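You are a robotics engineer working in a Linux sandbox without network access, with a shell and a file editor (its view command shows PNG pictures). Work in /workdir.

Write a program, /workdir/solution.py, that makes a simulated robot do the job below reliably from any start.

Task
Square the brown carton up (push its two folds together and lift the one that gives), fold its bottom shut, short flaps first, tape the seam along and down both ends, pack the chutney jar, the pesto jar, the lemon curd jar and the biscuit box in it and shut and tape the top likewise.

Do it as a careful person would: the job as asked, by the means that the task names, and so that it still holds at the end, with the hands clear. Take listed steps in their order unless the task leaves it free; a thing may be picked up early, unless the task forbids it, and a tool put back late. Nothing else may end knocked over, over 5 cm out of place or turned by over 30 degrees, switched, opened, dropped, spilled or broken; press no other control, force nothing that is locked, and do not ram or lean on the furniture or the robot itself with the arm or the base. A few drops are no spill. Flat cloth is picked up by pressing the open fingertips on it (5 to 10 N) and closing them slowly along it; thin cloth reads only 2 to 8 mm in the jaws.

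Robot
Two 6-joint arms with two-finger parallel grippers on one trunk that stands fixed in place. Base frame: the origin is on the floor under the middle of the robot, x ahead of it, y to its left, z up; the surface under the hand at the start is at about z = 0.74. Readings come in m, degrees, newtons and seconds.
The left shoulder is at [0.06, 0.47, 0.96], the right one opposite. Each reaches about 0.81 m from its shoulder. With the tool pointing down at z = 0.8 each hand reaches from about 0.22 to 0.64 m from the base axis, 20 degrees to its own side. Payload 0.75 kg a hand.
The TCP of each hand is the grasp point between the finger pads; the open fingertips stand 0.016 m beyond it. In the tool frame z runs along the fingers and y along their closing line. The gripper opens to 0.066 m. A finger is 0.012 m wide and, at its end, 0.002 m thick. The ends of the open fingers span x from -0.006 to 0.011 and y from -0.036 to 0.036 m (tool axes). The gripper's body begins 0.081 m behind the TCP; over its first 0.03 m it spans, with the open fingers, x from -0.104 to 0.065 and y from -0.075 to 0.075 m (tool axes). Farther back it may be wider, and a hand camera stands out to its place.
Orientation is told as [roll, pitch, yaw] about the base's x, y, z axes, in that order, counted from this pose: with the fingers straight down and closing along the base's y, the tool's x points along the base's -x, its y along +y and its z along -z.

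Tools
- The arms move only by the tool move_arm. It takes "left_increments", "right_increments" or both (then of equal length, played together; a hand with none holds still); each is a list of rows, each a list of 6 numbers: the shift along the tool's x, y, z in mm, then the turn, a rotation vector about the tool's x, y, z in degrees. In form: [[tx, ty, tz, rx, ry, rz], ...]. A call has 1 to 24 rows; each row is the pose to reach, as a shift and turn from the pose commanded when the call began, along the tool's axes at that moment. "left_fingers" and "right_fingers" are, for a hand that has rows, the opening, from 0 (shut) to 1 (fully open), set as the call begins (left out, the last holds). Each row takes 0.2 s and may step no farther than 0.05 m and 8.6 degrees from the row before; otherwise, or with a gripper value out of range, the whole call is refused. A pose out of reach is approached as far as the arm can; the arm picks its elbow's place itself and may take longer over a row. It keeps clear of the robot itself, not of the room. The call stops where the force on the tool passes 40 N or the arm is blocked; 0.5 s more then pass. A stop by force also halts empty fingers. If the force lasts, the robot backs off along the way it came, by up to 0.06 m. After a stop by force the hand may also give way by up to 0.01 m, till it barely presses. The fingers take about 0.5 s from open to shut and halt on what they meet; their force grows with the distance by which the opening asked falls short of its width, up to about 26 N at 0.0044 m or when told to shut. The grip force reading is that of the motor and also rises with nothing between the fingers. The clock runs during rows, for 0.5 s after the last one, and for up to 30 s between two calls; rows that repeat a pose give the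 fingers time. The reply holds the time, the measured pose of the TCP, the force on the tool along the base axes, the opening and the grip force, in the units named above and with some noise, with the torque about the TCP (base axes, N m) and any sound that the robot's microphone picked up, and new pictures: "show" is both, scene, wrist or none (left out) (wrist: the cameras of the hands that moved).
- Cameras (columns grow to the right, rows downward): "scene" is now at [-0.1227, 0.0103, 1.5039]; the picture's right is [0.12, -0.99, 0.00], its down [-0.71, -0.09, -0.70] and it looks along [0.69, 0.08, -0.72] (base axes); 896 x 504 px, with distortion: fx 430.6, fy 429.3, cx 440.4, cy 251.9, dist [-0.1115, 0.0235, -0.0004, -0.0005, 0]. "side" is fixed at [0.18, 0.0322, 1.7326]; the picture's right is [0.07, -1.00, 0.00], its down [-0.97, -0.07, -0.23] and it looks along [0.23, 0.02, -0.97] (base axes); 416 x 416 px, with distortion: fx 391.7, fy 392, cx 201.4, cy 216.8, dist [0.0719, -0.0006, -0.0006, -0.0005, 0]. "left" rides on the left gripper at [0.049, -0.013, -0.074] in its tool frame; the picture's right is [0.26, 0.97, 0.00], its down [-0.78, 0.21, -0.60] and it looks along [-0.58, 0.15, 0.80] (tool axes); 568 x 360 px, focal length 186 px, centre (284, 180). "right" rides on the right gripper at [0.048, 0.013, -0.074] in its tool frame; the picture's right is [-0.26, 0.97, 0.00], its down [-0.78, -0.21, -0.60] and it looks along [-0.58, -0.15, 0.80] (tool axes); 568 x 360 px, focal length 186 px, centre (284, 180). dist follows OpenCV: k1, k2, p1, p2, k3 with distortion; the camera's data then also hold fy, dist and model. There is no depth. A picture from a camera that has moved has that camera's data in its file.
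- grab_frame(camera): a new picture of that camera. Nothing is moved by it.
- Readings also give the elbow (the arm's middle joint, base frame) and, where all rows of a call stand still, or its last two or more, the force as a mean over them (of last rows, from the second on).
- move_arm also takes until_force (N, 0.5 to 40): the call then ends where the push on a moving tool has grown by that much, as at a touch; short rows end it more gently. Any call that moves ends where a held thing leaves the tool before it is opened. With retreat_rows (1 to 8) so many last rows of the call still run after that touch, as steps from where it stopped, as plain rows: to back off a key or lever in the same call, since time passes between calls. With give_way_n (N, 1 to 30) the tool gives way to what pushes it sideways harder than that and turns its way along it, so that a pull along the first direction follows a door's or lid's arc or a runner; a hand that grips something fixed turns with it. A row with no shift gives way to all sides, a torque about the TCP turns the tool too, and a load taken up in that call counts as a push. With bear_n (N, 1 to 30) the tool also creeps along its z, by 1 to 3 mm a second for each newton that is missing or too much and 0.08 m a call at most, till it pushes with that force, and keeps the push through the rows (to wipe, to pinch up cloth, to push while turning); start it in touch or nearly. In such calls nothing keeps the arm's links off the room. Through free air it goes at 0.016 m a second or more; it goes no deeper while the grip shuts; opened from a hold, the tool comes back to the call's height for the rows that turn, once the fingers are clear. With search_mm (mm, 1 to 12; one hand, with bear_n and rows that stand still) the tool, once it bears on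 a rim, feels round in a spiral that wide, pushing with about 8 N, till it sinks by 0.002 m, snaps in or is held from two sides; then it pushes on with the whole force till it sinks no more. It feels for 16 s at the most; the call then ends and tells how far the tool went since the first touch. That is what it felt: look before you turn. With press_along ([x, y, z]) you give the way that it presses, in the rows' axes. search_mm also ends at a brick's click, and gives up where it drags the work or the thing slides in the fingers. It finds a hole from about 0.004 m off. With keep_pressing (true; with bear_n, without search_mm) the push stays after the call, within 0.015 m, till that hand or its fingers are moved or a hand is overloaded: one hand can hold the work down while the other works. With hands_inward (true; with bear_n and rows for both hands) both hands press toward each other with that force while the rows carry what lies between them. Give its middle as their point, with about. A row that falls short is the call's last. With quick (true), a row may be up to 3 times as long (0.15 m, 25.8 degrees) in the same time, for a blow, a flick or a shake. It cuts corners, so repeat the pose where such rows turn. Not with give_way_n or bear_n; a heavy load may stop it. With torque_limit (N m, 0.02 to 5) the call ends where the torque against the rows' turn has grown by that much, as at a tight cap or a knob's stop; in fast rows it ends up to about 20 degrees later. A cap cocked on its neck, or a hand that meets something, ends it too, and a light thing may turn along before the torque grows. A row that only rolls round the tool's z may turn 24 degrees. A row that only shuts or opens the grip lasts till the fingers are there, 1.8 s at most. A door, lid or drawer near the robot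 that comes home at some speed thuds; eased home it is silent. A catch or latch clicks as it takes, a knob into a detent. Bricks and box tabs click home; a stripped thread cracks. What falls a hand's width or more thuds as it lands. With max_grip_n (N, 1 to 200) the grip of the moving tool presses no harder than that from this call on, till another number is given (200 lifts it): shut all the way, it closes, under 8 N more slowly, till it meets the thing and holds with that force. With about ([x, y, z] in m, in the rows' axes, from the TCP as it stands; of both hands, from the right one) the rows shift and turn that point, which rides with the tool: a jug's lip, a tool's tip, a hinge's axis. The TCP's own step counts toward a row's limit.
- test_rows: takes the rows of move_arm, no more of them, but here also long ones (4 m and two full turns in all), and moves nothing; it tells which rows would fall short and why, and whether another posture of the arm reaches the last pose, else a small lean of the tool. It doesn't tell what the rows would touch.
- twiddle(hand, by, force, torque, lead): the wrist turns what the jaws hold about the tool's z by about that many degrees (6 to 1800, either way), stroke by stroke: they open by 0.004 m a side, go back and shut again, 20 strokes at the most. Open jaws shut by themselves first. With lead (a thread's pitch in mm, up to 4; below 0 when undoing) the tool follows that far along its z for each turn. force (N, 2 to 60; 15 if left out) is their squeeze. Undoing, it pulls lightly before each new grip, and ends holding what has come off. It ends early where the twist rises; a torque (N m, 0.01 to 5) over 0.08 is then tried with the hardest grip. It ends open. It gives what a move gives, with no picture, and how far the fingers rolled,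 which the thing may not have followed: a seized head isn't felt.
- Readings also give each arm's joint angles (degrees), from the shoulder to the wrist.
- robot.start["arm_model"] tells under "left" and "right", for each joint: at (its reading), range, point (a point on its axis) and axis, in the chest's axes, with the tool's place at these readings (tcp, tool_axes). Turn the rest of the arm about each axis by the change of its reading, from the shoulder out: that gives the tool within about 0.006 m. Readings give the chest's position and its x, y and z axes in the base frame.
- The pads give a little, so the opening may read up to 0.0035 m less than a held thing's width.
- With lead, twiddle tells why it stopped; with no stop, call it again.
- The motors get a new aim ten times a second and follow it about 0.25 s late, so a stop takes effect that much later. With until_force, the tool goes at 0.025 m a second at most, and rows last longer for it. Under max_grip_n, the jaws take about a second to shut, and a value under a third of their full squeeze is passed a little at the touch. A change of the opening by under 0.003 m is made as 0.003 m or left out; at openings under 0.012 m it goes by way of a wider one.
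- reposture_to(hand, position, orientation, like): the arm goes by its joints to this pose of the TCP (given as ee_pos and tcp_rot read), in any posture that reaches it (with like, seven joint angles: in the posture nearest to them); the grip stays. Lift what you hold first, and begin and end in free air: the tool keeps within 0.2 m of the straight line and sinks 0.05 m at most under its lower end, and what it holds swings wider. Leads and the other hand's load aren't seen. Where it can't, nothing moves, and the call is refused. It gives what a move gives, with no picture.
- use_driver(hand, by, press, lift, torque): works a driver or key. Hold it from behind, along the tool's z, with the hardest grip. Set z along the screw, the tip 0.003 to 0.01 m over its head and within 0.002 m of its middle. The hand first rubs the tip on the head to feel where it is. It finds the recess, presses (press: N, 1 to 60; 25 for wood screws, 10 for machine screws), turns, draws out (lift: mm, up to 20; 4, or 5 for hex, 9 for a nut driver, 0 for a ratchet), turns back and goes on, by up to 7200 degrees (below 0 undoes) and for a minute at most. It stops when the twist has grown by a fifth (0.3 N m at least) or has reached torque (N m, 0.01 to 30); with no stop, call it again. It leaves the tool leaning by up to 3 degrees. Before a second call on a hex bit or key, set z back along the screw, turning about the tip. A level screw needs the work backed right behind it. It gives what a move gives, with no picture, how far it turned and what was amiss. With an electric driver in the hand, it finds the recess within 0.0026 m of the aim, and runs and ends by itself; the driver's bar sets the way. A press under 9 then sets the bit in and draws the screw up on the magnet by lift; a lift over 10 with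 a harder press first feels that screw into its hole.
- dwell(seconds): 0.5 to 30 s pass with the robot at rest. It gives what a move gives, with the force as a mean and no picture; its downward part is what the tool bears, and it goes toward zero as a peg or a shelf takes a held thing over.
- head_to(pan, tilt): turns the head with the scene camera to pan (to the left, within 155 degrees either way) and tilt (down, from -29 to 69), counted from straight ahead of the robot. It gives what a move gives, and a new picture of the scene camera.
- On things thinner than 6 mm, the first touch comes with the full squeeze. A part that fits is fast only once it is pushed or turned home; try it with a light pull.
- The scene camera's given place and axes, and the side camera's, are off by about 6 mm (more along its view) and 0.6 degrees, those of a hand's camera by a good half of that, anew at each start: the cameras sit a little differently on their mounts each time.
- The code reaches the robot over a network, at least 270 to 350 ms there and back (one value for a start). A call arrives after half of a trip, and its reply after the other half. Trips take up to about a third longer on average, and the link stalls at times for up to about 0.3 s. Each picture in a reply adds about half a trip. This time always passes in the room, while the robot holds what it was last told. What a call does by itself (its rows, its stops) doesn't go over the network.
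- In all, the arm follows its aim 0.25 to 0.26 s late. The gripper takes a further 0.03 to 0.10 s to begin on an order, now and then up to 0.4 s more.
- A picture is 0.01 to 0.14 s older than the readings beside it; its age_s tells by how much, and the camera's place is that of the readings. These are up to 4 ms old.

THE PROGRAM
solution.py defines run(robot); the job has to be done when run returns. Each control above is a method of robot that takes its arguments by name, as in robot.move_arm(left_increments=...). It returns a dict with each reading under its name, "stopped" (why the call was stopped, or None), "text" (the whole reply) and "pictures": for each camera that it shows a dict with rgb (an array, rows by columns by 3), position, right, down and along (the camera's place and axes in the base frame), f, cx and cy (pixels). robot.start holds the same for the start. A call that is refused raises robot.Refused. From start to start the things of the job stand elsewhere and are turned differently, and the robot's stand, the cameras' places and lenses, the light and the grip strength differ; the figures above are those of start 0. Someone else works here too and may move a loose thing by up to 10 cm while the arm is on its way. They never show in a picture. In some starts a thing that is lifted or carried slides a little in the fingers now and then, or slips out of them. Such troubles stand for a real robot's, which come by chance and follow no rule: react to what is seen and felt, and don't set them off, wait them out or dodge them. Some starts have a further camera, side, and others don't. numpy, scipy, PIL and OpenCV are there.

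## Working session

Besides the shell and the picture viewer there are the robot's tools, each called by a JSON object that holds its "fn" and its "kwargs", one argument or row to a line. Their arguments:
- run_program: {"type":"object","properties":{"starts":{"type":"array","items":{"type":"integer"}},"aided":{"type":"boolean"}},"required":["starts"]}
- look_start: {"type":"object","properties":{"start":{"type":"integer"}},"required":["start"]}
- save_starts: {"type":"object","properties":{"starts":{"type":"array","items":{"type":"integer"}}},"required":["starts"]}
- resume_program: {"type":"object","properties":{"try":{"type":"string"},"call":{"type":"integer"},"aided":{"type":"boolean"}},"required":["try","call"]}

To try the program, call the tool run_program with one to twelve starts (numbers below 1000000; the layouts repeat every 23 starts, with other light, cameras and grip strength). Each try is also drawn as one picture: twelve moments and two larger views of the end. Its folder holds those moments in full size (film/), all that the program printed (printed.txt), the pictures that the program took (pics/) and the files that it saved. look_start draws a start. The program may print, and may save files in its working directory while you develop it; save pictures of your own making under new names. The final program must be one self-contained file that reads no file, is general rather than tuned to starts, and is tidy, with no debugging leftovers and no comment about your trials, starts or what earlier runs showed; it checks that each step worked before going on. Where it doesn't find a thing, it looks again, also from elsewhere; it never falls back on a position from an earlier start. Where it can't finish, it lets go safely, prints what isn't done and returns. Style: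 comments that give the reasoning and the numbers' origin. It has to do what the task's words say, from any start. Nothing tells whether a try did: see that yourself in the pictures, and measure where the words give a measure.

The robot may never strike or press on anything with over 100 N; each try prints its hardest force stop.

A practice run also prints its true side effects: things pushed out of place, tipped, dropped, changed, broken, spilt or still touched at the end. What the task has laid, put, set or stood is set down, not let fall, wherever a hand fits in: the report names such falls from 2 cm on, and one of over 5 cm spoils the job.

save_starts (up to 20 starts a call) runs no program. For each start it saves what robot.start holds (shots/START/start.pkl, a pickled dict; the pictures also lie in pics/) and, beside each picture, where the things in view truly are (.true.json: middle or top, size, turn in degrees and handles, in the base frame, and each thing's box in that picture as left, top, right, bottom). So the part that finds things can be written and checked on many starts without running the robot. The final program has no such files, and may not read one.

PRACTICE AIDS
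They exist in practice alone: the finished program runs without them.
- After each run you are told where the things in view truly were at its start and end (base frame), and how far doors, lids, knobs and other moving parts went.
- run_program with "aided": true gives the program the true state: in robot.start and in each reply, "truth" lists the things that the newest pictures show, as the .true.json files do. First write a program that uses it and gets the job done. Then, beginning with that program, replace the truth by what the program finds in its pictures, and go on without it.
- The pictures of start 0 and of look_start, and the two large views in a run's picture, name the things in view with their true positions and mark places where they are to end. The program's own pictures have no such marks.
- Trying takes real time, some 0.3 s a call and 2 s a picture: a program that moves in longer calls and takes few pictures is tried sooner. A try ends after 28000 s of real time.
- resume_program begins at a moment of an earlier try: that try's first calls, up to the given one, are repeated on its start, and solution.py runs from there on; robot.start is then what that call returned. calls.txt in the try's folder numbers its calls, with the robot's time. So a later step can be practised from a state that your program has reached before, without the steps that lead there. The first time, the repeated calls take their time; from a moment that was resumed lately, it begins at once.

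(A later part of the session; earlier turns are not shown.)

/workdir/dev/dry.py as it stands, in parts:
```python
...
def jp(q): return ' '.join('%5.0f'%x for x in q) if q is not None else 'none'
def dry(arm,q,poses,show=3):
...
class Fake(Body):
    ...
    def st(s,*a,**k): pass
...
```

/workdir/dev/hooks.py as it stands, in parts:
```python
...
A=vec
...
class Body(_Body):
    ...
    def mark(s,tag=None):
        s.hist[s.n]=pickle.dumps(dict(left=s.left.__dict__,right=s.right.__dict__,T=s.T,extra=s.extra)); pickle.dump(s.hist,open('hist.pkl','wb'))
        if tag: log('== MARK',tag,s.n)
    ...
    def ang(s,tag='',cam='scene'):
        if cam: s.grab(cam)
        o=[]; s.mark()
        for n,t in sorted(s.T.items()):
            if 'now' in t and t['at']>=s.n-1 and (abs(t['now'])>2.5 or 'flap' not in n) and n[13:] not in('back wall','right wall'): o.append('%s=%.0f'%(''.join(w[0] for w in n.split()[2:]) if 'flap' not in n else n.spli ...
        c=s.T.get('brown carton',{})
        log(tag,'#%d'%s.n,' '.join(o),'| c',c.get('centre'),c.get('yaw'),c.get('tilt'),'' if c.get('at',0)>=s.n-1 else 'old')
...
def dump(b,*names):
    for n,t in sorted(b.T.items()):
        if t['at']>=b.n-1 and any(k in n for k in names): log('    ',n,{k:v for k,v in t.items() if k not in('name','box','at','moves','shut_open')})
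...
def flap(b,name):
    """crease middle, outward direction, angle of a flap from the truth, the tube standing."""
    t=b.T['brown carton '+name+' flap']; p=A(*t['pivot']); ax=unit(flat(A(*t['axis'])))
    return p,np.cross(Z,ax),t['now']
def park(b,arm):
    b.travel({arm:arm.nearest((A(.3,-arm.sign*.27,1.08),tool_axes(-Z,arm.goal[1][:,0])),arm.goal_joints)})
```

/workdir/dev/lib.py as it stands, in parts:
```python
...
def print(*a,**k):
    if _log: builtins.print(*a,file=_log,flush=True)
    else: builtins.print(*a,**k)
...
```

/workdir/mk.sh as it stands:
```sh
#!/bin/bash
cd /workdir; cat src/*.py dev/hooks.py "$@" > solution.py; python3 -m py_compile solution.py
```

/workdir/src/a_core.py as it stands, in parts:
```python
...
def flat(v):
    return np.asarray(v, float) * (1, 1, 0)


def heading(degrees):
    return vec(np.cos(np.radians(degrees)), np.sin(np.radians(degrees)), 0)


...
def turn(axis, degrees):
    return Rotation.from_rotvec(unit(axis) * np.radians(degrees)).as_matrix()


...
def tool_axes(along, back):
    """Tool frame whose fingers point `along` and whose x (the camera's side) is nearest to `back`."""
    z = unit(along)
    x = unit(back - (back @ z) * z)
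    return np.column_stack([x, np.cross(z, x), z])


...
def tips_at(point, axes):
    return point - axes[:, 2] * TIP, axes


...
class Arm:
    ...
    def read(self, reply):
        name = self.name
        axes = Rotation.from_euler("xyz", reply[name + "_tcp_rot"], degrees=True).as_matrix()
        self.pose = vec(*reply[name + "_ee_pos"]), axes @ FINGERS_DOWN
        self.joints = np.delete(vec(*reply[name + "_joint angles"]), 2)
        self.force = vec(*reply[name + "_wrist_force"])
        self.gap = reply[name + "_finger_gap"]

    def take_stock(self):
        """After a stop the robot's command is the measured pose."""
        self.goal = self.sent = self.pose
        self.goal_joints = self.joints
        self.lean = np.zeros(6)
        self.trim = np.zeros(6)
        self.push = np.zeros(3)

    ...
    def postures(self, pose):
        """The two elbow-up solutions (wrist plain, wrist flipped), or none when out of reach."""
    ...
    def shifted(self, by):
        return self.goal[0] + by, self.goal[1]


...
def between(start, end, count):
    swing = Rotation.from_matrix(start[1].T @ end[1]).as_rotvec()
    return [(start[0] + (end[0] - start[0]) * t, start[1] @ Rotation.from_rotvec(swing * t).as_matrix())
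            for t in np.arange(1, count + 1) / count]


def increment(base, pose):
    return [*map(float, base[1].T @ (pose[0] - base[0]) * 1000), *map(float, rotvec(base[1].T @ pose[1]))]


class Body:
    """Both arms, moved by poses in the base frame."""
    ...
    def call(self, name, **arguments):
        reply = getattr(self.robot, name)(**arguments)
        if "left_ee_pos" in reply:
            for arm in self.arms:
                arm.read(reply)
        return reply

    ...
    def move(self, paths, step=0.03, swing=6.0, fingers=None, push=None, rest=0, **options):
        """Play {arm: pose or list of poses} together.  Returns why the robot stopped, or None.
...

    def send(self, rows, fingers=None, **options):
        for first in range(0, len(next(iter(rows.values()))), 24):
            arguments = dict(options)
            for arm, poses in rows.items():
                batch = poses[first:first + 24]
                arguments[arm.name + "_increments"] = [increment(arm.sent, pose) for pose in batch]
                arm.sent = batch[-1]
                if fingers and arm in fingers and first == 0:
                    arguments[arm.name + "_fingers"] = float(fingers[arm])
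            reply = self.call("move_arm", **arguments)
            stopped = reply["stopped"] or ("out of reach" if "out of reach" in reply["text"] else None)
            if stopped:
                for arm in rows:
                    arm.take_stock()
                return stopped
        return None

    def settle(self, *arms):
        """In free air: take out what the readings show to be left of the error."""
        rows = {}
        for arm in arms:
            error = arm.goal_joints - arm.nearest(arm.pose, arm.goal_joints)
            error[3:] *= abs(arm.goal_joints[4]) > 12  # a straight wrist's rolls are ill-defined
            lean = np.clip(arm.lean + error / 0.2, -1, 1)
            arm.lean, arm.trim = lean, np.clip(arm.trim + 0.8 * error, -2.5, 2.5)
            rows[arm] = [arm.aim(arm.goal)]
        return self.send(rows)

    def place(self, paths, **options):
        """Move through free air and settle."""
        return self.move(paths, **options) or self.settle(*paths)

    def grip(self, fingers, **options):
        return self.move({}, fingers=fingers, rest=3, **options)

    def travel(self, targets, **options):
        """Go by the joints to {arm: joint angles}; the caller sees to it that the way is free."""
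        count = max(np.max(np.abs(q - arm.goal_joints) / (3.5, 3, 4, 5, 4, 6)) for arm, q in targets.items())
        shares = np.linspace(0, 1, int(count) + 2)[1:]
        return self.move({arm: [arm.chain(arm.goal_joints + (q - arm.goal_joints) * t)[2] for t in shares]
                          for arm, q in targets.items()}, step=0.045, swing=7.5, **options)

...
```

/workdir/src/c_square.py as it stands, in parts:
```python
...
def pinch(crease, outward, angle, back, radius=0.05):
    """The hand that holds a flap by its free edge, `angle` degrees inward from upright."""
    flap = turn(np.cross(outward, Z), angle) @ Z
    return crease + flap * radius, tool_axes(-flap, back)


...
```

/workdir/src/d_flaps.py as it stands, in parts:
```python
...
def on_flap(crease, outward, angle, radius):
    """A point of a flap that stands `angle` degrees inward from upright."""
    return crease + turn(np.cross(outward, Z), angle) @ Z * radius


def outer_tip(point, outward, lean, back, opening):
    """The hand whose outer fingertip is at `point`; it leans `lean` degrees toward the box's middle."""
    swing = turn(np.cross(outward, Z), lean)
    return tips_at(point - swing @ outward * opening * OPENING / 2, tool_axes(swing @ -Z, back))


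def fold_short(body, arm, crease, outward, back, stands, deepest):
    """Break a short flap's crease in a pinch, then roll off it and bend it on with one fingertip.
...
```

View /workdir/v/m.png

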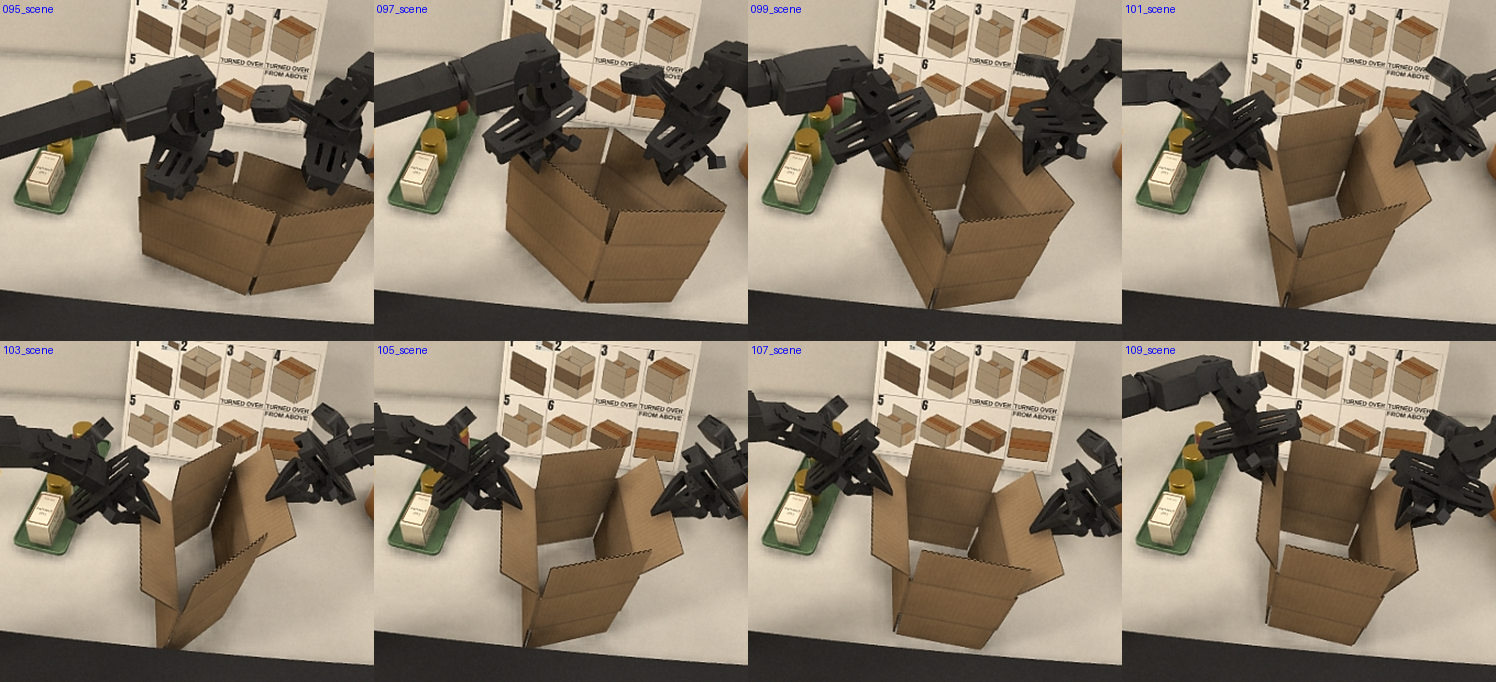

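```bash
cd /workdir && python3 - <<'E'
s=open('/workdir/src/a_core.py').read()
old=s[s.index("    def send(self"):s.index("    def settle(self")]
new='''    def send(self, commands, fingers=None, **options):
        """Send {arm: commanded poses}, with rows added where a step is over the robot's limit."""
        rows = {arm: [arm.sent] for arm in commands}
        for poses in zip(*commands.values()):
            steps = [increment(rows[arm][-1], pose) for arm, pose in zip(rows, poses)]
            count = 1 + int(max(max(np.linalg.norm(step[:3]) / 49, np.linalg.norm(step[3:]) / 8.4) for step in steps))
            for arm, pose in zip(rows, poses):
                rows[arm] += between(rows[arm][-1], pose, count)
        for first in range(1, len(next(iter(rows.values()))), 24):
            arguments = dict(options)
            for arm, poses in rows.items():
                batch = poses[first:first + 24]
                arguments[arm.name + "_increments"] = [increment(arm.sent, pose) for pose in batch]
                arm.sent = batch[-1]
                if fingers and arm in fingers and first == 1:
                    arguments[arm.name + "_fingers"] = float(fingers[arm])
            reply = self.call("move_arm", **arguments)
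            stopped = reply["stopped"] or ("out of reach" if "out of reach" in reply["text"] else None)
            if stopped:
                for arm in rows:
                    arm.take_stock()
                return stopped
        return None

'''
s=s.replace(old,new)
open('/workdir/src/a_core.py','w').write(s)
E
cat > dev/p2.py <<'E'
def run(robot):
    b=Body(robot,resume=("052",96)); L,R=b.arms
    b.grip({L: 0.7, R: 0.7})
    b.move({arm: arm.shifted(-arm.goal[1][:, 2] * 0.06) for arm in b.arms})
    park(b,L); b.ang('S0'); dump(b,'bottom')
    for n in ('right bottom','left bottom'):
        p,o,now=flap(b,n); s=np.cross(Z,o); s=s*np.sign(-s[1])
        b.move({R:(A(*R.goal[0][:2],1.03),R.goal[1])})
        fold_short(b,R,p,o,s,now,115)
    b.mark('shorts')
E
./mk.sh dev/p2.py
```

```text
(no output)
```

{"fn": "resume_program", "kwargs": {
  "try": "052_start0",
  "call": 96,
  "aided": true
}}

```text
start 0: the program crashed; ended at 168 s after 23 calls; force stops 0; side effects: none; picture: runs/053_start0/film.png
truly, at the start (base frame, m): brown carton middle [0.358, 0.006, 0.742], turned -72.0 degrees; chutney jar middle [0.684, 0.192, 0.778], turned 73.0 degrees; brown carton inside top [0.316, -0.008, 0.818], turned -72.0 degrees; pesto jar middle [0.605, 0.204, 0.778], turned 82.0 degrees; lemon curd jar middle [0.526, 0.217, 0.778], turned 91.0 degrees; biscuit box middle [0.447, 0.229, 0.774], turned 81.0 degrees; brown carton back bottom flap middle [0.319, -0.164, 0.751], turned to 0.0 degrees (shut 90.0, open 0.0); brown carton back wall middle [0.404, -0.137, 0.751], turned to 178.0 degrees (shut 90.0, open 0.0); brown carton front bottom flap middle [0.274, -0.021, 0.742], turned to 0.0 degrees (shut 90.0, open 0.0); brown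 carton left bottom flap middle [0.27, 0.004, 0.748], turned to 0.0 degrees (shut 90.0, open 0.0); brown carton left wall middle [0.351, 0.03, 0.748], turned to 2.0 degrees (shut 90.0, open 0.0); brown carton back top flap middle [0.488, -0.11, 0.751], turned to 0.0 degrees (shut 90.0, open 0.0); brown carton front top flap middle [0.443, 0.033, 0.742], turned to 0.0 degrees (shut 90.0, open 0.0); brown carton left top flap middle [0.432, 0.055, 0.748], turned to 0.0 degrees (shut 90.0, open 0.0); pantry tray middle [0.558, 0.212, 0.746], turned 81.0 degrees
truly, at the end (base frame, m): brown carton middle [0.423, 0.012, 0.866], turned 167.0 degrees; chutney jar middle [0.684, 0.192, 0.778], turned 73.0 degrees; brown carton inside top [0.406, -0.063, 0.911], turned 167.0 degrees; pesto jar middle [0.605, 0.204, 0.778], turned 82.0 degrees; lemon curd jar middle [0.526, 0.217, 0.778], turned 91.0 degrees; biscuit box middle [0.447, 0.229, 0.774], turned 81.0 degrees; brown carton right bottom flap middle [0.303, -0.04, 0.95], turned to 15.5 degrees (shut 90.0, open 0.0); brown carton back bottom flap middle [0.36, -0.146, 0.952], turned to -24.7 degrees (shut 90.0, open 0.0); brown carton front bottom flap middle [0.427, 0.03, 0.951], turned to -29.0 degrees (shut 90.0, open 0.0); brown carton right wall middle [0.294, -0.036, 0.866], turned to 79.9 degrees (shut 90.0, open 0.0); brown carton back wall middle [0.364, -0.13, 0.866], turned to 100.1 degrees (shut 90.0, open 0.0); brown carton left bottom flap middle [0.493, -0.083, 0.951], turned to -1.3 degrees (shut 90.0, open 0.0); brown carton right top flap middle [0.295, -0.036, 0.782], turned to 0.9 degrees (shut 90.0, open 0.0); brown carton left wall middle [0.492, -0.082, 0.866], turned to 79.9 degrees (shut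 90.0, open 0.0); brown carton back top flap middle [0.364, -0.13, 0.778], turned to 0.4 degrees (shut 90.0, open 0.0); brown carton front top flap middle [0.423, 0.011, 0.778], turned to 0.8 degrees (shut 90.0, open 0.0)
truly, parts that move: brown carton back bottom flap turns from 90 (shut) to 0 (open) degrees: 0 at the start, -48.8 to 0.6 on the way, -24.7 at the end; brown carton back wall turns from 90 (shut) to 0 (open) degrees: 178 at the start, 45 to 178 on the way, 100.1 at the end; brown carton front bottom flap turns from 90 (shut) to 0 (open) degrees: 0 at the start, -58.3 to 2 on the way, -29 at the end; brown carton left bottom flap turns from 90 (shut) to 0 (open) degrees: 0 at the start, -2.1 to 0 on the way, -1.3 at the end; brown carton left wall turns from 90 (shut) to 0 (open) degrees: 2 at the start, 2 to 135 on the way, 79.9 at the end; brown carton back top flap turns from 90 (shut) to 0 (open) degrees: 0 at the start, -1.9 to 4.7 on the way, 0.4 at the end; brown carton front top flap turns from 90 (shut) to 0 (open) degrees: 0 at the start, -0.9 to 2.7 on the way, 0.8 at the end; brown carton left top flap turns from 90 (shut) to 0 (open) degrees: 0 at the start, -1.2 to 0 on the way, -1.1 at the end
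Traceback (most recent call last):
  File "solution.py", line 577, in run
    fold_short(b,R,p,o,s,now,115)
    ~~~~~~~~~~^^^^^^^^^^^^^^^^^^^
  File "solution.py", line 480, in fold_short
    body.move({arm: (point + Z * 0.05, axes)}, fingers={arm: 0.8})
    ~~~~~~~~~^^^^^^^^^^^^^^^^^^^^^^^^^^^^^^^^^^^^^^^^^^^^^^^^^^^^^
  File "solution.py", line 232, in move
    rows[arm].append(arm.aim(pose))
                     ~~~~~~~^^^^^^
  File "solution.py", line 142, in aim
    raise Failed(f"the {self.name} arm cannot reach {np.round(pose[0], 3)}")
<run_path>.Failed: the right arm cannot reach [ 0.467 -0.076  1.015]
```

```bash
cd /workdir && ./L | tail -52; python3 dev/mont.py last scene 1.1 4 330,130,670,440 1:13
```

```text
/workdir/runs/053_start0/ 03:14
S0 #100 baB=-25 frB=-29 lw=90 | c [0.387, 0.009, 0.866] 156.0 90 
     brown carton back bottom flap {'centre': [0.317, -0.145, 0.952], 'handles': [[0.283, -0.143, 0.979]], 'axis': [-0.91, 0.41, 0.0], 'pivot': [0.324, -0.131, 0.917], 'now': -24.8}
     brown carton front bottom flap {'centre': [0.395, 0.026, 0.951], 'handles': [[0.43, 0.026, 0.977]], 'axis': [0.91, -0.41, 0.0], 'pivot': [0.387, 0.009, 0.917], 'now': -29.0}
     brown carton left bottom flap {'centre': [0.449, -0.103, 0.951], 'handles': [[0.44, -0.125, 0.981]], 'axis': [-0.42, -0.91, 0.0], 'pivot': [0.448, -0.102, 0.913], 'now': -1.4}
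     brown carton right bottom flap {'centre': [0.263, -0.019, 0.951], 'handles': [[0.273, 0.003, 0.981]], 'axis': [0.42, 0.91, 0.0], 'pivot': [0.263, -0.019, 0.913], 'now': 0.0}
pinched #105 r tip[ 0.263 -0.017  0.948] lag[-0. -2. -1.] F[-3. -7. -1.] g0.0025
 #106 baB=-25 frB=-29 lw=85 | c [0.385, 0.021, 0.867] 161.0 90 
bent #107 r tip[ 0.291 -0.028  0.944] lag[-4. -2. -9.] F[-6. -5.  6.] g0.0025
 #108 baB=-25 frB=-29 lw=85 riB=47 | c [0.387, 0.019, 0.866] 162.0 90 
open #109 r tip[ 0.315 -0.042  0.924] lag[-0. -1. -3.] F[-9. -6.  2.] g0.0659
 #110 baB=-25 frB=-29 lw=81 riB=37 | c [0.403, 0.012, 0.866] 162.0 90 
70 #111 r tip[ 0.328 -0.048  0.937] lag[ 3. -3. -3.] F[ 3.  8. -0.] g0.0657
 #112 baB=-25 frB=-29 lw=80 riB=23 | c [0.42, 0.006, 0.866] 163.0 90 
115 #114 r tip[ 0.313 -0.036  0.916] lag[  2.  -7. -17.] F[-0.  4. 21.] g0.0321
 #115 baB=-25 frB=-29 frT=3 lw=80 riB=7 | c [0.428, 0.009, 0.873] 163.0 89 
left #118 baB=-25 frB=-29 lw=80 riB=16 | c [0.423, 0.012, 0.866] 167.0 90 
/workdir/runs/053_start0 7 (1496, 682)
```

```bash
cd /workdir
python3 - <<'E'
s=open('/workdir/src/d_flaps.py').read()
old=s[s.index("def outer_tip"):]
new='''def break_crease(body, arm, crease, outward, back, stands, to):
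    """Bend a flap in a pinch.  A push on a stiff new crease would only shove or shear the light carton."""
    point, axes = pinch(crease, outward, stands, back)
    body.move({arm: [(flat(arm.goal[0]) + Z * max(arm.goal[0][2], point[2] + 0.045), arm.goal[1]),
                     (point - axes[:, 2] * 0.05, axes)]}, fingers={arm: 0.8})
    body.place({arm: (point, axes)}, step=0.015)
    body.grip({arm: 0})
    body.st('pinched',[arm]); body.ang()
    body.move({arm: [pinch(crease, outward, angle, back) for angle in np.linspace(stands, to, 7)[1:]]}, step=0.01, swing=4)
    body.st('bent',[arm]); body.ang()
    body.move({arm: [pinch(crease, outward, angle, back) for angle in np.linspace(to, to / 2, 4)[1:]]}, step=0.01, swing=4)
    body.grip({arm: 0.7})
    body.move({arm: arm.shifted(-arm.goal[1][:, 2] * 0.055)})
    body.ang('left')


def prod(crease, outward, angle, lean, radius=0.056):
    """The shut hand with its tips on a flap, leaning away from the box with the camera toward it."""
    return tips_at(on_flap(crease, outward, angle, radius) + turn(np.cross(outward, Z), angle) @ outward * 0.004,
                   tool_axes(turn(np.cross(outward, Z), -lean) @ -Z, -outward))


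def push_pair(body, flaps, angles, lean):
    """Push two opposite flaps, {arm: (crease, outward)}, through these angles: the forces cancel."""
    for angle in angles:
        body.move({arm: prod(*flap, angle, lean) for arm, flap in flaps.items()}, step=0.01)
        body.st(angle); body.ang()
'''
s=s.replace(old,new)
open('/workdir/src/d_flaps.py','w').write(s)
E
cat > dev/p2.py <<'E'
def run(robot):
    b=Body(robot,resume=("053",100)); L,R=b.arms
    for n in ('left bottom','right bottom'):
        p,o,now=flap(b,n); s=np.cross(Z,o); s=s*np.sign(-s[1])
        break_crease(b,R,p,o,s,now,50)
    b.mark('S1')
    fl={L:flap(b,'right bottom')[:2],R:flap(b,'left bottom')[:2]}
    b.move({R:(A(.38,-.17,1.03),tool_axes(-Z,heading(200)))},fingers={R:0,L:0})
    up={a:prod(*fl[a],5,18,.10) for a in fl}
    b.travel({L:L.postures(up[L])[0]}); b.move({R:prod(*fl[R],10,15,.085)})
    b.place({a:prod(*fl[a],10,18) for a in fl},step=.015)
    push_pair(b,fl,(30,50,70,90,108),22)
    push_pair(b,fl,(80,50),22)
    b.move({a:a.shifted(Z*.06) for a in fl}); b.ang('S2')
E
./mk.sh dev/p2.py; cat > dev/t.py <<'E'
exec(open('/workdir/dev/dry.py').read())
a=heading(158); M=A(.356,-.06,.913)
fl={L:(M+a*.102,a),R:(M-a*.102,-a)}
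for a_ in fl:
  for args in ((5,18,.10),(10,15,.085),(10,18),(30,22),(108,22)):
    print(a_.name,args,[jp(q) for q in a_.postures(prod(*fl[a_],*args))][:1])
E
python3 dev/t.py
```

```text
left (5, 18, 0.1) ['   73    27    59   -14    82  -129']
left (10, 15, 0.085) ['   71    30    57   -11    83  -130']
left (10, 18) ['   73    28    67   -14    74  -127']
left (30, 22) ['   72    28    68   -18    70  -126']
left (108, 22) ['   70    35    68   -18    62  -126']
right (5, 18, 0.1) []
right (10, 15, 0.085) []
right (10, 18) []
right (30, 22) ['   38    51    27    21   112    66']
right (108, 22) ['   41    44    52    20    94    63']
```

```bash
cd /workdir && ls && wc -l src/*.py dev/*.py
```

```text
L
__pycache__
dev
mk.sh
pics
runs
shots
solution.py
src
start0
v
  298 src/a_core.py
  156 src/c_square.py
   40 src/d_flaps.py
   14 dev/an1.py
   24 dev/an2.py
   28 dev/an3.py
   17 dev/an4.py
   22 dev/an5.py
   19 dev/cal.py
   19 dev/cam.py
   48 dev/dry.py
   23 dev/e1.py
   26 dev/e10.py
   16 dev/e11.py
   17 dev/e12.py
   17 dev/e13.py
   18 dev/e14.py
   10 dev/e15.py
   20 dev/e2.py
   16 dev/e3.py
   10 dev/e4.py
   12 dev/e5.py
   33 dev/e6.py
   23 dev/e7.py
   19 dev/e8.py
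   21 dev/e9.py
   10 dev/gun0.py
   69 dev/hooks.py
   27 dev/lay.py
  137 dev/lib.py
   23 dev/mont.py
    6 dev/p1.py
    4 dev/p1r.py
   14 dev/p2.py
    6 dev/t.py
   24 dev/zone.py
 1286 total
```

```bash
cd /workdir && cat src/a_core.py
```

```text
import warnings

import cv2
import numpy as np
from scipy import ndimage, optimize
from scipy.spatial.transform import Rotation

warnings.filterwarnings("ignore", message="Gimbal lock")


class Failed(Exception):
    """A step did not work and cannot be repeated to any purpose."""


# ----------------------------------------------------------------------------
# Geometry.  A pose is a pair (position, rotation matrix) in the base frame.
# ----------------------------------------------------------------------------
X, Y, Z = np.eye(3)
FINGERS_DOWN = np.diag([-1.0, 1.0, -1.0])


def vec(*parts):
    return np.array(parts, float)


def unit(v):
    return np.asarray(v, float) / np.linalg.norm(v)


def flat(v):
    return np.asarray(v, float) * (1, 1, 0)


def heading(degrees):
    return vec(np.cos(np.radians(degrees)), np.sin(np.radians(degrees)), 0)


def bearing(v):
    return float(np.degrees(np.arctan2(v[1], v[0])))


def wrap(degrees, period=360):
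    return (degrees + period / 2) % period - period / 2


def turn(axis, degrees):
    return Rotation.from_rotvec(unit(axis) * np.radians(degrees)).as_matrix()


def rotvec(matrix):
    return np.degrees(Rotation.from_matrix(matrix).as_rotvec())


def tool_axes(along, back):
    """Tool frame whose fingers point `along` and whose x (the camera's side) is nearest to `back`."""
    z = unit(along)
    x = unit(back - (back @ z) * z)
    return np.column_stack([x, np.cross(z, x), z])


def leaning(toward, tilt):
    """Fingers `tilt` degrees up from straight down toward a level direction, camera below."""
    s, c = np.sin(np.radians(tilt)), np.cos(np.radians(tilt))
    return tool_axes(toward * s - Z * c, -toward * c - Z * s)


TIP = 0.016  # the fingertips stand this far beyond the TCP


def tips_at(point, axes):
    return point - axes[:, 2] * TIP, axes


# ----------------------------------------------------------------------------
# The arms.  Link lengths and joint ranges are those of robot.start["arm_model"].
# ----------------------------------------------------------------------------
UPPER_ARM = vec(0.05955, 0, 0.3)
FOREARM, HAND = 0.3, 0.1998
RANGES = np.array([[-175, 175], [-104, 70], [2, 178], [-175, 175], [-105, 126], [-175, 175]], float)
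STIFFNESS = vec(84, 265, 240, 64, 120, 20)  # N m / rad, from the force readings while pressing


class Arm:
    """Kinematics of one arm, and the command that brings its soft joints to a wanted pose."""

    def __init__(self, name):
        self.name = name
        self.sign = 1 if name == "right" else -1
        self.shoulder = vec(0.06, -0.47 * self.sign, 0.96)

    def read(self, reply):
        name = self.name
        axes = Rotation.from_euler("xyz", reply[name + "_tcp_rot"], degrees=True).as_matrix()
        self.pose = vec(*reply[name + "_ee_pos"]), axes @ FINGERS_DOWN
        self.joints = np.delete(vec(*reply[name + "_joint angles"]), 2)
        self.force = vec(*reply[name + "_wrist_force"])
        self.gap = reply[name + "_finger_gap"]

    def take_stock(self):
        """After a stop the robot's command is the measured pose."""
        self.goal = self.sent = self.pose
        self.goal_joints = self.joints
        self.lean = np.zeros(6)
        self.trim = np.zeros(6)
        self.push = np.zeros(3)

    def chain(self, q):
        """Elbow, wrist and tool pose at these joint angles."""
        axes = turn(Z, self.sign * q[0]) @ turn(Y, q[1])
        elbow = self.shoulder + axes @ UPPER_ARM
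        axes = axes @ turn(Y, q[2] - 90)
        wrist = elbow + axes[:, 0] * FOREARM
        axes = axes @ turn(X, self.sign * q[3]) @ turn(Y, q[4]) @ turn(X, self.sign * q[5])
        return elbow, wrist, (wrist + axes[:, 0] * HAND, axes[:, ::-1] * (-1, 1, 1))

    def postures(self, pose):
        """The two elbow-up solutions (wrist plain, wrist flipped), or none when out of reach."""
        position, axes = pose
        wrist = position - axes[:, 2] * HAND - self.shoulder
        upper, span, out = np.linalg.norm(UPPER_ARM), np.linalg.norm(wrist), np.hypot(*wrist[:2])
        cosine = (upper ** 2 + span ** 2 - FOREARM ** 2) / (2 * upper * span)
        if abs(cosine) > 1:
            return []
        rise = np.arctan2(wrist[2], out) + np.arccos(cosine)
        slope = np.degrees(np.arctan2(wrist[2] - upper * np.sin(rise), out - upper * np.cos(rise)))
        shoulder = 90 - np.degrees(rise + np.arctan2(UPPER_ARM[0], UPPER_ARM[2]))
        forearm = turn(Z, bearing(wrist)) @ turn(Y, -slope)
        a, b, c = Rotation.from_matrix(forearm.T @ (axes * (-1, 1, 1))[:, ::-1]).as_euler("XYX", degrees=True)
        arm = self.sign * bearing(wrist), shoulder, 90 - slope - shoulder
        return [vec(*arm, self.sign * a, b, self.sign * c),
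                vec(*arm, wrap(self.sign * a + 180), -b, wrap(self.sign * c + 180))]

    def nearest(self, pose, q):
        """The posture that a continuous motion from q takes; rolls may run past their ranges."""
        found = [q + wrap(p - q) for p in self.postures(pose)]
        return min(found, key=lambda p: np.abs(p - q).sum()) if found else None

    def aim(self, pose, fade=True):
        """Make `pose` the goal and return the command for it: goal plus sag plus friction lag."""
        q = self.nearest(pose, self.goal_joints)
        if q is None or room(q) < 0:
            raise Failed(f"the {self.name} arm cannot reach {np.round(pose[0], 3)}")
        self.lean = np.clip(self.lean + (q - self.goal_joints) / 0.2, -1, 1)
        if fade:  # a correction only holds near the place where it was measured
            self.trim = self.trim * np.exp(-np.linalg.norm(pose[0] - self.goal[0]) / 0.15)
        self.goal, self.goal_joints = pose, q
        # Fitted to the joint readings in free air: gravity pulls shoulder and elbow down, and a moving
        # joint trails by its friction, which in the shoulder grows with the hand's lever (degrees).
        lever = np.linalg.norm(flat(pose[0] - pose[1][:, 2] * HAND * 0.6 - self.shoulder))
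        sag = vec(0, 2.75 * lever - 0.25, 0.5, 0, 0, 0)
        friction = vec(0.15, 1.8 * lever - 0.05, 0.53, 0.2, 0.22, 0.22)
        give = self.give(q, self.push) if self.push.any() else 0
        return self.chain(np.clip(q - sag + self.lean * friction + self.trim + give, *RANGES.T))[2]

    def give(self, q, force):
        """By how many degrees the joints must be sent past q to press with this force at the fingertips."""
        tips = [pose[0] + pose[1][:, 2] * TIP for *_, pose in map(self.chain, [q, *(q + np.eye(6) * 0.1)])]
        return np.degrees((tips[1:] - tips[0]) @ force / np.radians(0.1) / STIFFNESS)

    @property
    def lag(self):
        """How far the tool has stayed behind its goal: about 2 mm in free air, more against a thing."""
        return self.goal[0] - self.pose[0]

    @property
    def tips(self):
        return self.pose[0] + self.pose[1][:, 2] * TIP

    def shifted(self, by):
        return self.goal[0] + by, self.goal[1]


def room(q):
    """Degrees left to the nearest joint limit."""
    return float(np.minimum(q - RANGES[:, 0], RANGES[:, 1] - q).min())


def between(start, end, count):
    swing = Rotation.from_matrix(start[1].T @ end[1]).as_rotvec()
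    return [(start[0] + (end[0] - start[0]) * t, start[1] @ Rotation.from_rotvec(swing * t).as_matrix())
            for t in np.arange(1, count + 1) / count]


def increment(base, pose):
    return [*map(float, base[1].T @ (pose[0] - base[0]) * 1000), *map(float, rotvec(base[1].T @ pose[1]))]


class Body:
    """Both arms, moved by poses in the base frame."""

    def __init__(self, robot):
        self.robot = robot
        self.left, self.right = self.arms = Arm("left"), Arm("right")
        for arm in self.arms:
            arm.read(robot.start)
            arm.take_stock()

    def call(self, name, **arguments):
        reply = getattr(self.robot, name)(**arguments)
        if "left_ee_pos" in reply:
            for arm in self.arms:
                arm.read(reply)
        return reply

    def reposture(self, arm, q):
        """Go to these joint angles by the robot's own planner, which also makes the command known."""
        arm.goal_joints, arm.lean, arm.trim = q, np.zeros(6), np.zeros(6)
        position, axes = arm.sent = arm.aim(arm.chain(q)[2])
        self.call("reposture_to", hand=arm.name, position=position.tolist(), like=np.insert(q, 2, 0).tolist(),
                  orientation=Rotation.from_matrix(axes @ FINGERS_DOWN).as_euler("xyz", degrees=True).tolist())

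    def move(self, paths, step=0.03, swing=6.0, fingers=None, push=None, rest=0, **options):
        """Play {arm: pose or list of poses} together.  Returns why the robot stopped, or None.

        step (m) and swing (degrees) limit a row of 0.2 s; rest adds rows that stand still;
        push is {arm: force} that the fingertips are to exert from the first of the poses on.
        """
        fingers, push = fingers or {}, push or {}
        paths = {arm: [path] if isinstance(path, tuple) else list(path) for arm, path in paths.items()}
        for arm in (*fingers, *push):
            paths.setdefault(arm, [arm.goal])
        rows = {arm: [] for arm in paths}
        for i in range(max(map(len, paths.values()))):
            ends = {arm: path[min(i, len(path) - 1)] for arm, path in paths.items()}
            gains = {arm: push.get(arm, arm.push) - arm.push for arm in paths}
            count = int(np.ceil(max(max(np.linalg.norm(end[0] - arm.goal[0]) / step, np.linalg.norm(gains[arm]) / 4,
                                        np.linalg.norm(rotvec(arm.goal[1].T @ end[1])) / swing, 1)
                                    for arm, end in ends.items()) - 1e-6))
            for arm, end in ends.items():
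                for pose in between(arm.goal, end, count):
                    arm.push = arm.push + gains[arm] / count
                    rows[arm].append(arm.aim(pose))
        return self.send({arm: poses + poses[-1:] * rest for arm, poses in rows.items()}, fingers, **options)

    def send(self, commands, fingers=None, **options):
        """Send {arm: commanded poses}, with rows added where a step is over the robot's limit."""
        rows = {arm: [arm.sent] for arm in commands}
        for poses in zip(*commands.values()):
            steps = [increment(rows[arm][-1], pose) for arm, pose in zip(rows, poses)]
            count = 1 + int(max(max(np.linalg.norm(step[:3]) / 49, np.linalg.norm(step[3:]) / 8.4) for step in steps))
            for arm, pose in zip(rows, poses):
                rows[arm] += between(rows[arm][-1], pose, count)
        for first in range(1, len(next(iter(rows.values()))), 24):
            arguments = dict(options)
            for arm, poses in rows.items():
                batch = poses[first:first + 24]
                arguments[arm.name + "_increments"] = [increment(arm.sent, pose) for pose in batch]
                arm.sent = batch[-1]
                if fingers and arm in fingers and first == 1:
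                    arguments[arm.name + "_fingers"] = float(fingers[arm])
            reply = self.call("move_arm", **arguments)
            stopped = reply["stopped"] or ("out of reach" if "out of reach" in reply["text"] else None)
            if stopped:
                for arm in rows:
                    arm.take_stock()
                return stopped
        return None

    def settle(self, *arms):
        """In free air: take out what the readings show to be left of the error."""
        rows = {}
        for arm in arms:
            error = arm.goal_joints - arm.nearest(arm.pose, arm.goal_joints)
            error[3:] *= abs(arm.goal_joints[4]) > 12  # a straight wrist's rolls are ill-defined
            lean = np.clip(arm.lean + error / 0.2, -1, 1)
            arm.lean, arm.trim = lean, np.clip(arm.trim + 0.8 * error, -2.5, 2.5)
            rows[arm] = [arm.aim(arm.goal)]
        return self.send(rows)

    def place(self, paths, **options):
        """Move through free air and settle."""
        return self.move(paths, **options) or self.settle(*paths)

    def grip(self, fingers, **options):
        return self.move({}, fingers=fingers, rest=3, **options)

    def travel(self, targets, **options):
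        """Go by the joints to {arm: joint angles}; the caller sees to it that the way is free."""
        count = max(np.max(np.abs(q - arm.goal_joints) / (3.5, 3, 4, 5, 4, 6)) for arm, q in targets.items())
        shares = np.linspace(0, 1, int(count) + 2)[1:]
        return self.move({arm: [arm.chain(arm.goal_joints + (q - arm.goal_joints) * t)[2] for t in shares]
                          for arm, q in targets.items()}, step=0.045, swing=7.5, **options)

    def feel(self, ways, reach, lag=0.004, step=0.004):
        """Advance {arm: direction} in steps till each arm trails by `lag`, so touches something.

        The force readings carry up to 15 N of friction, while the pose readings are steady.
        Returns the arms that touched within `reach`.
        """
        ways, touched = dict(ways), []
        for _ in range(int(np.ceil(reach / step))):
            stopped = self.move({arm: arm.shifted(way * step) for arm, way in ways.items()})
            for arm in [arm for arm, way in ways.items() if stopped or arm.lag @ way > lag]:
                touched.append(arm)
                del ways[arm]
            if not ways:
                break
        return touched
```

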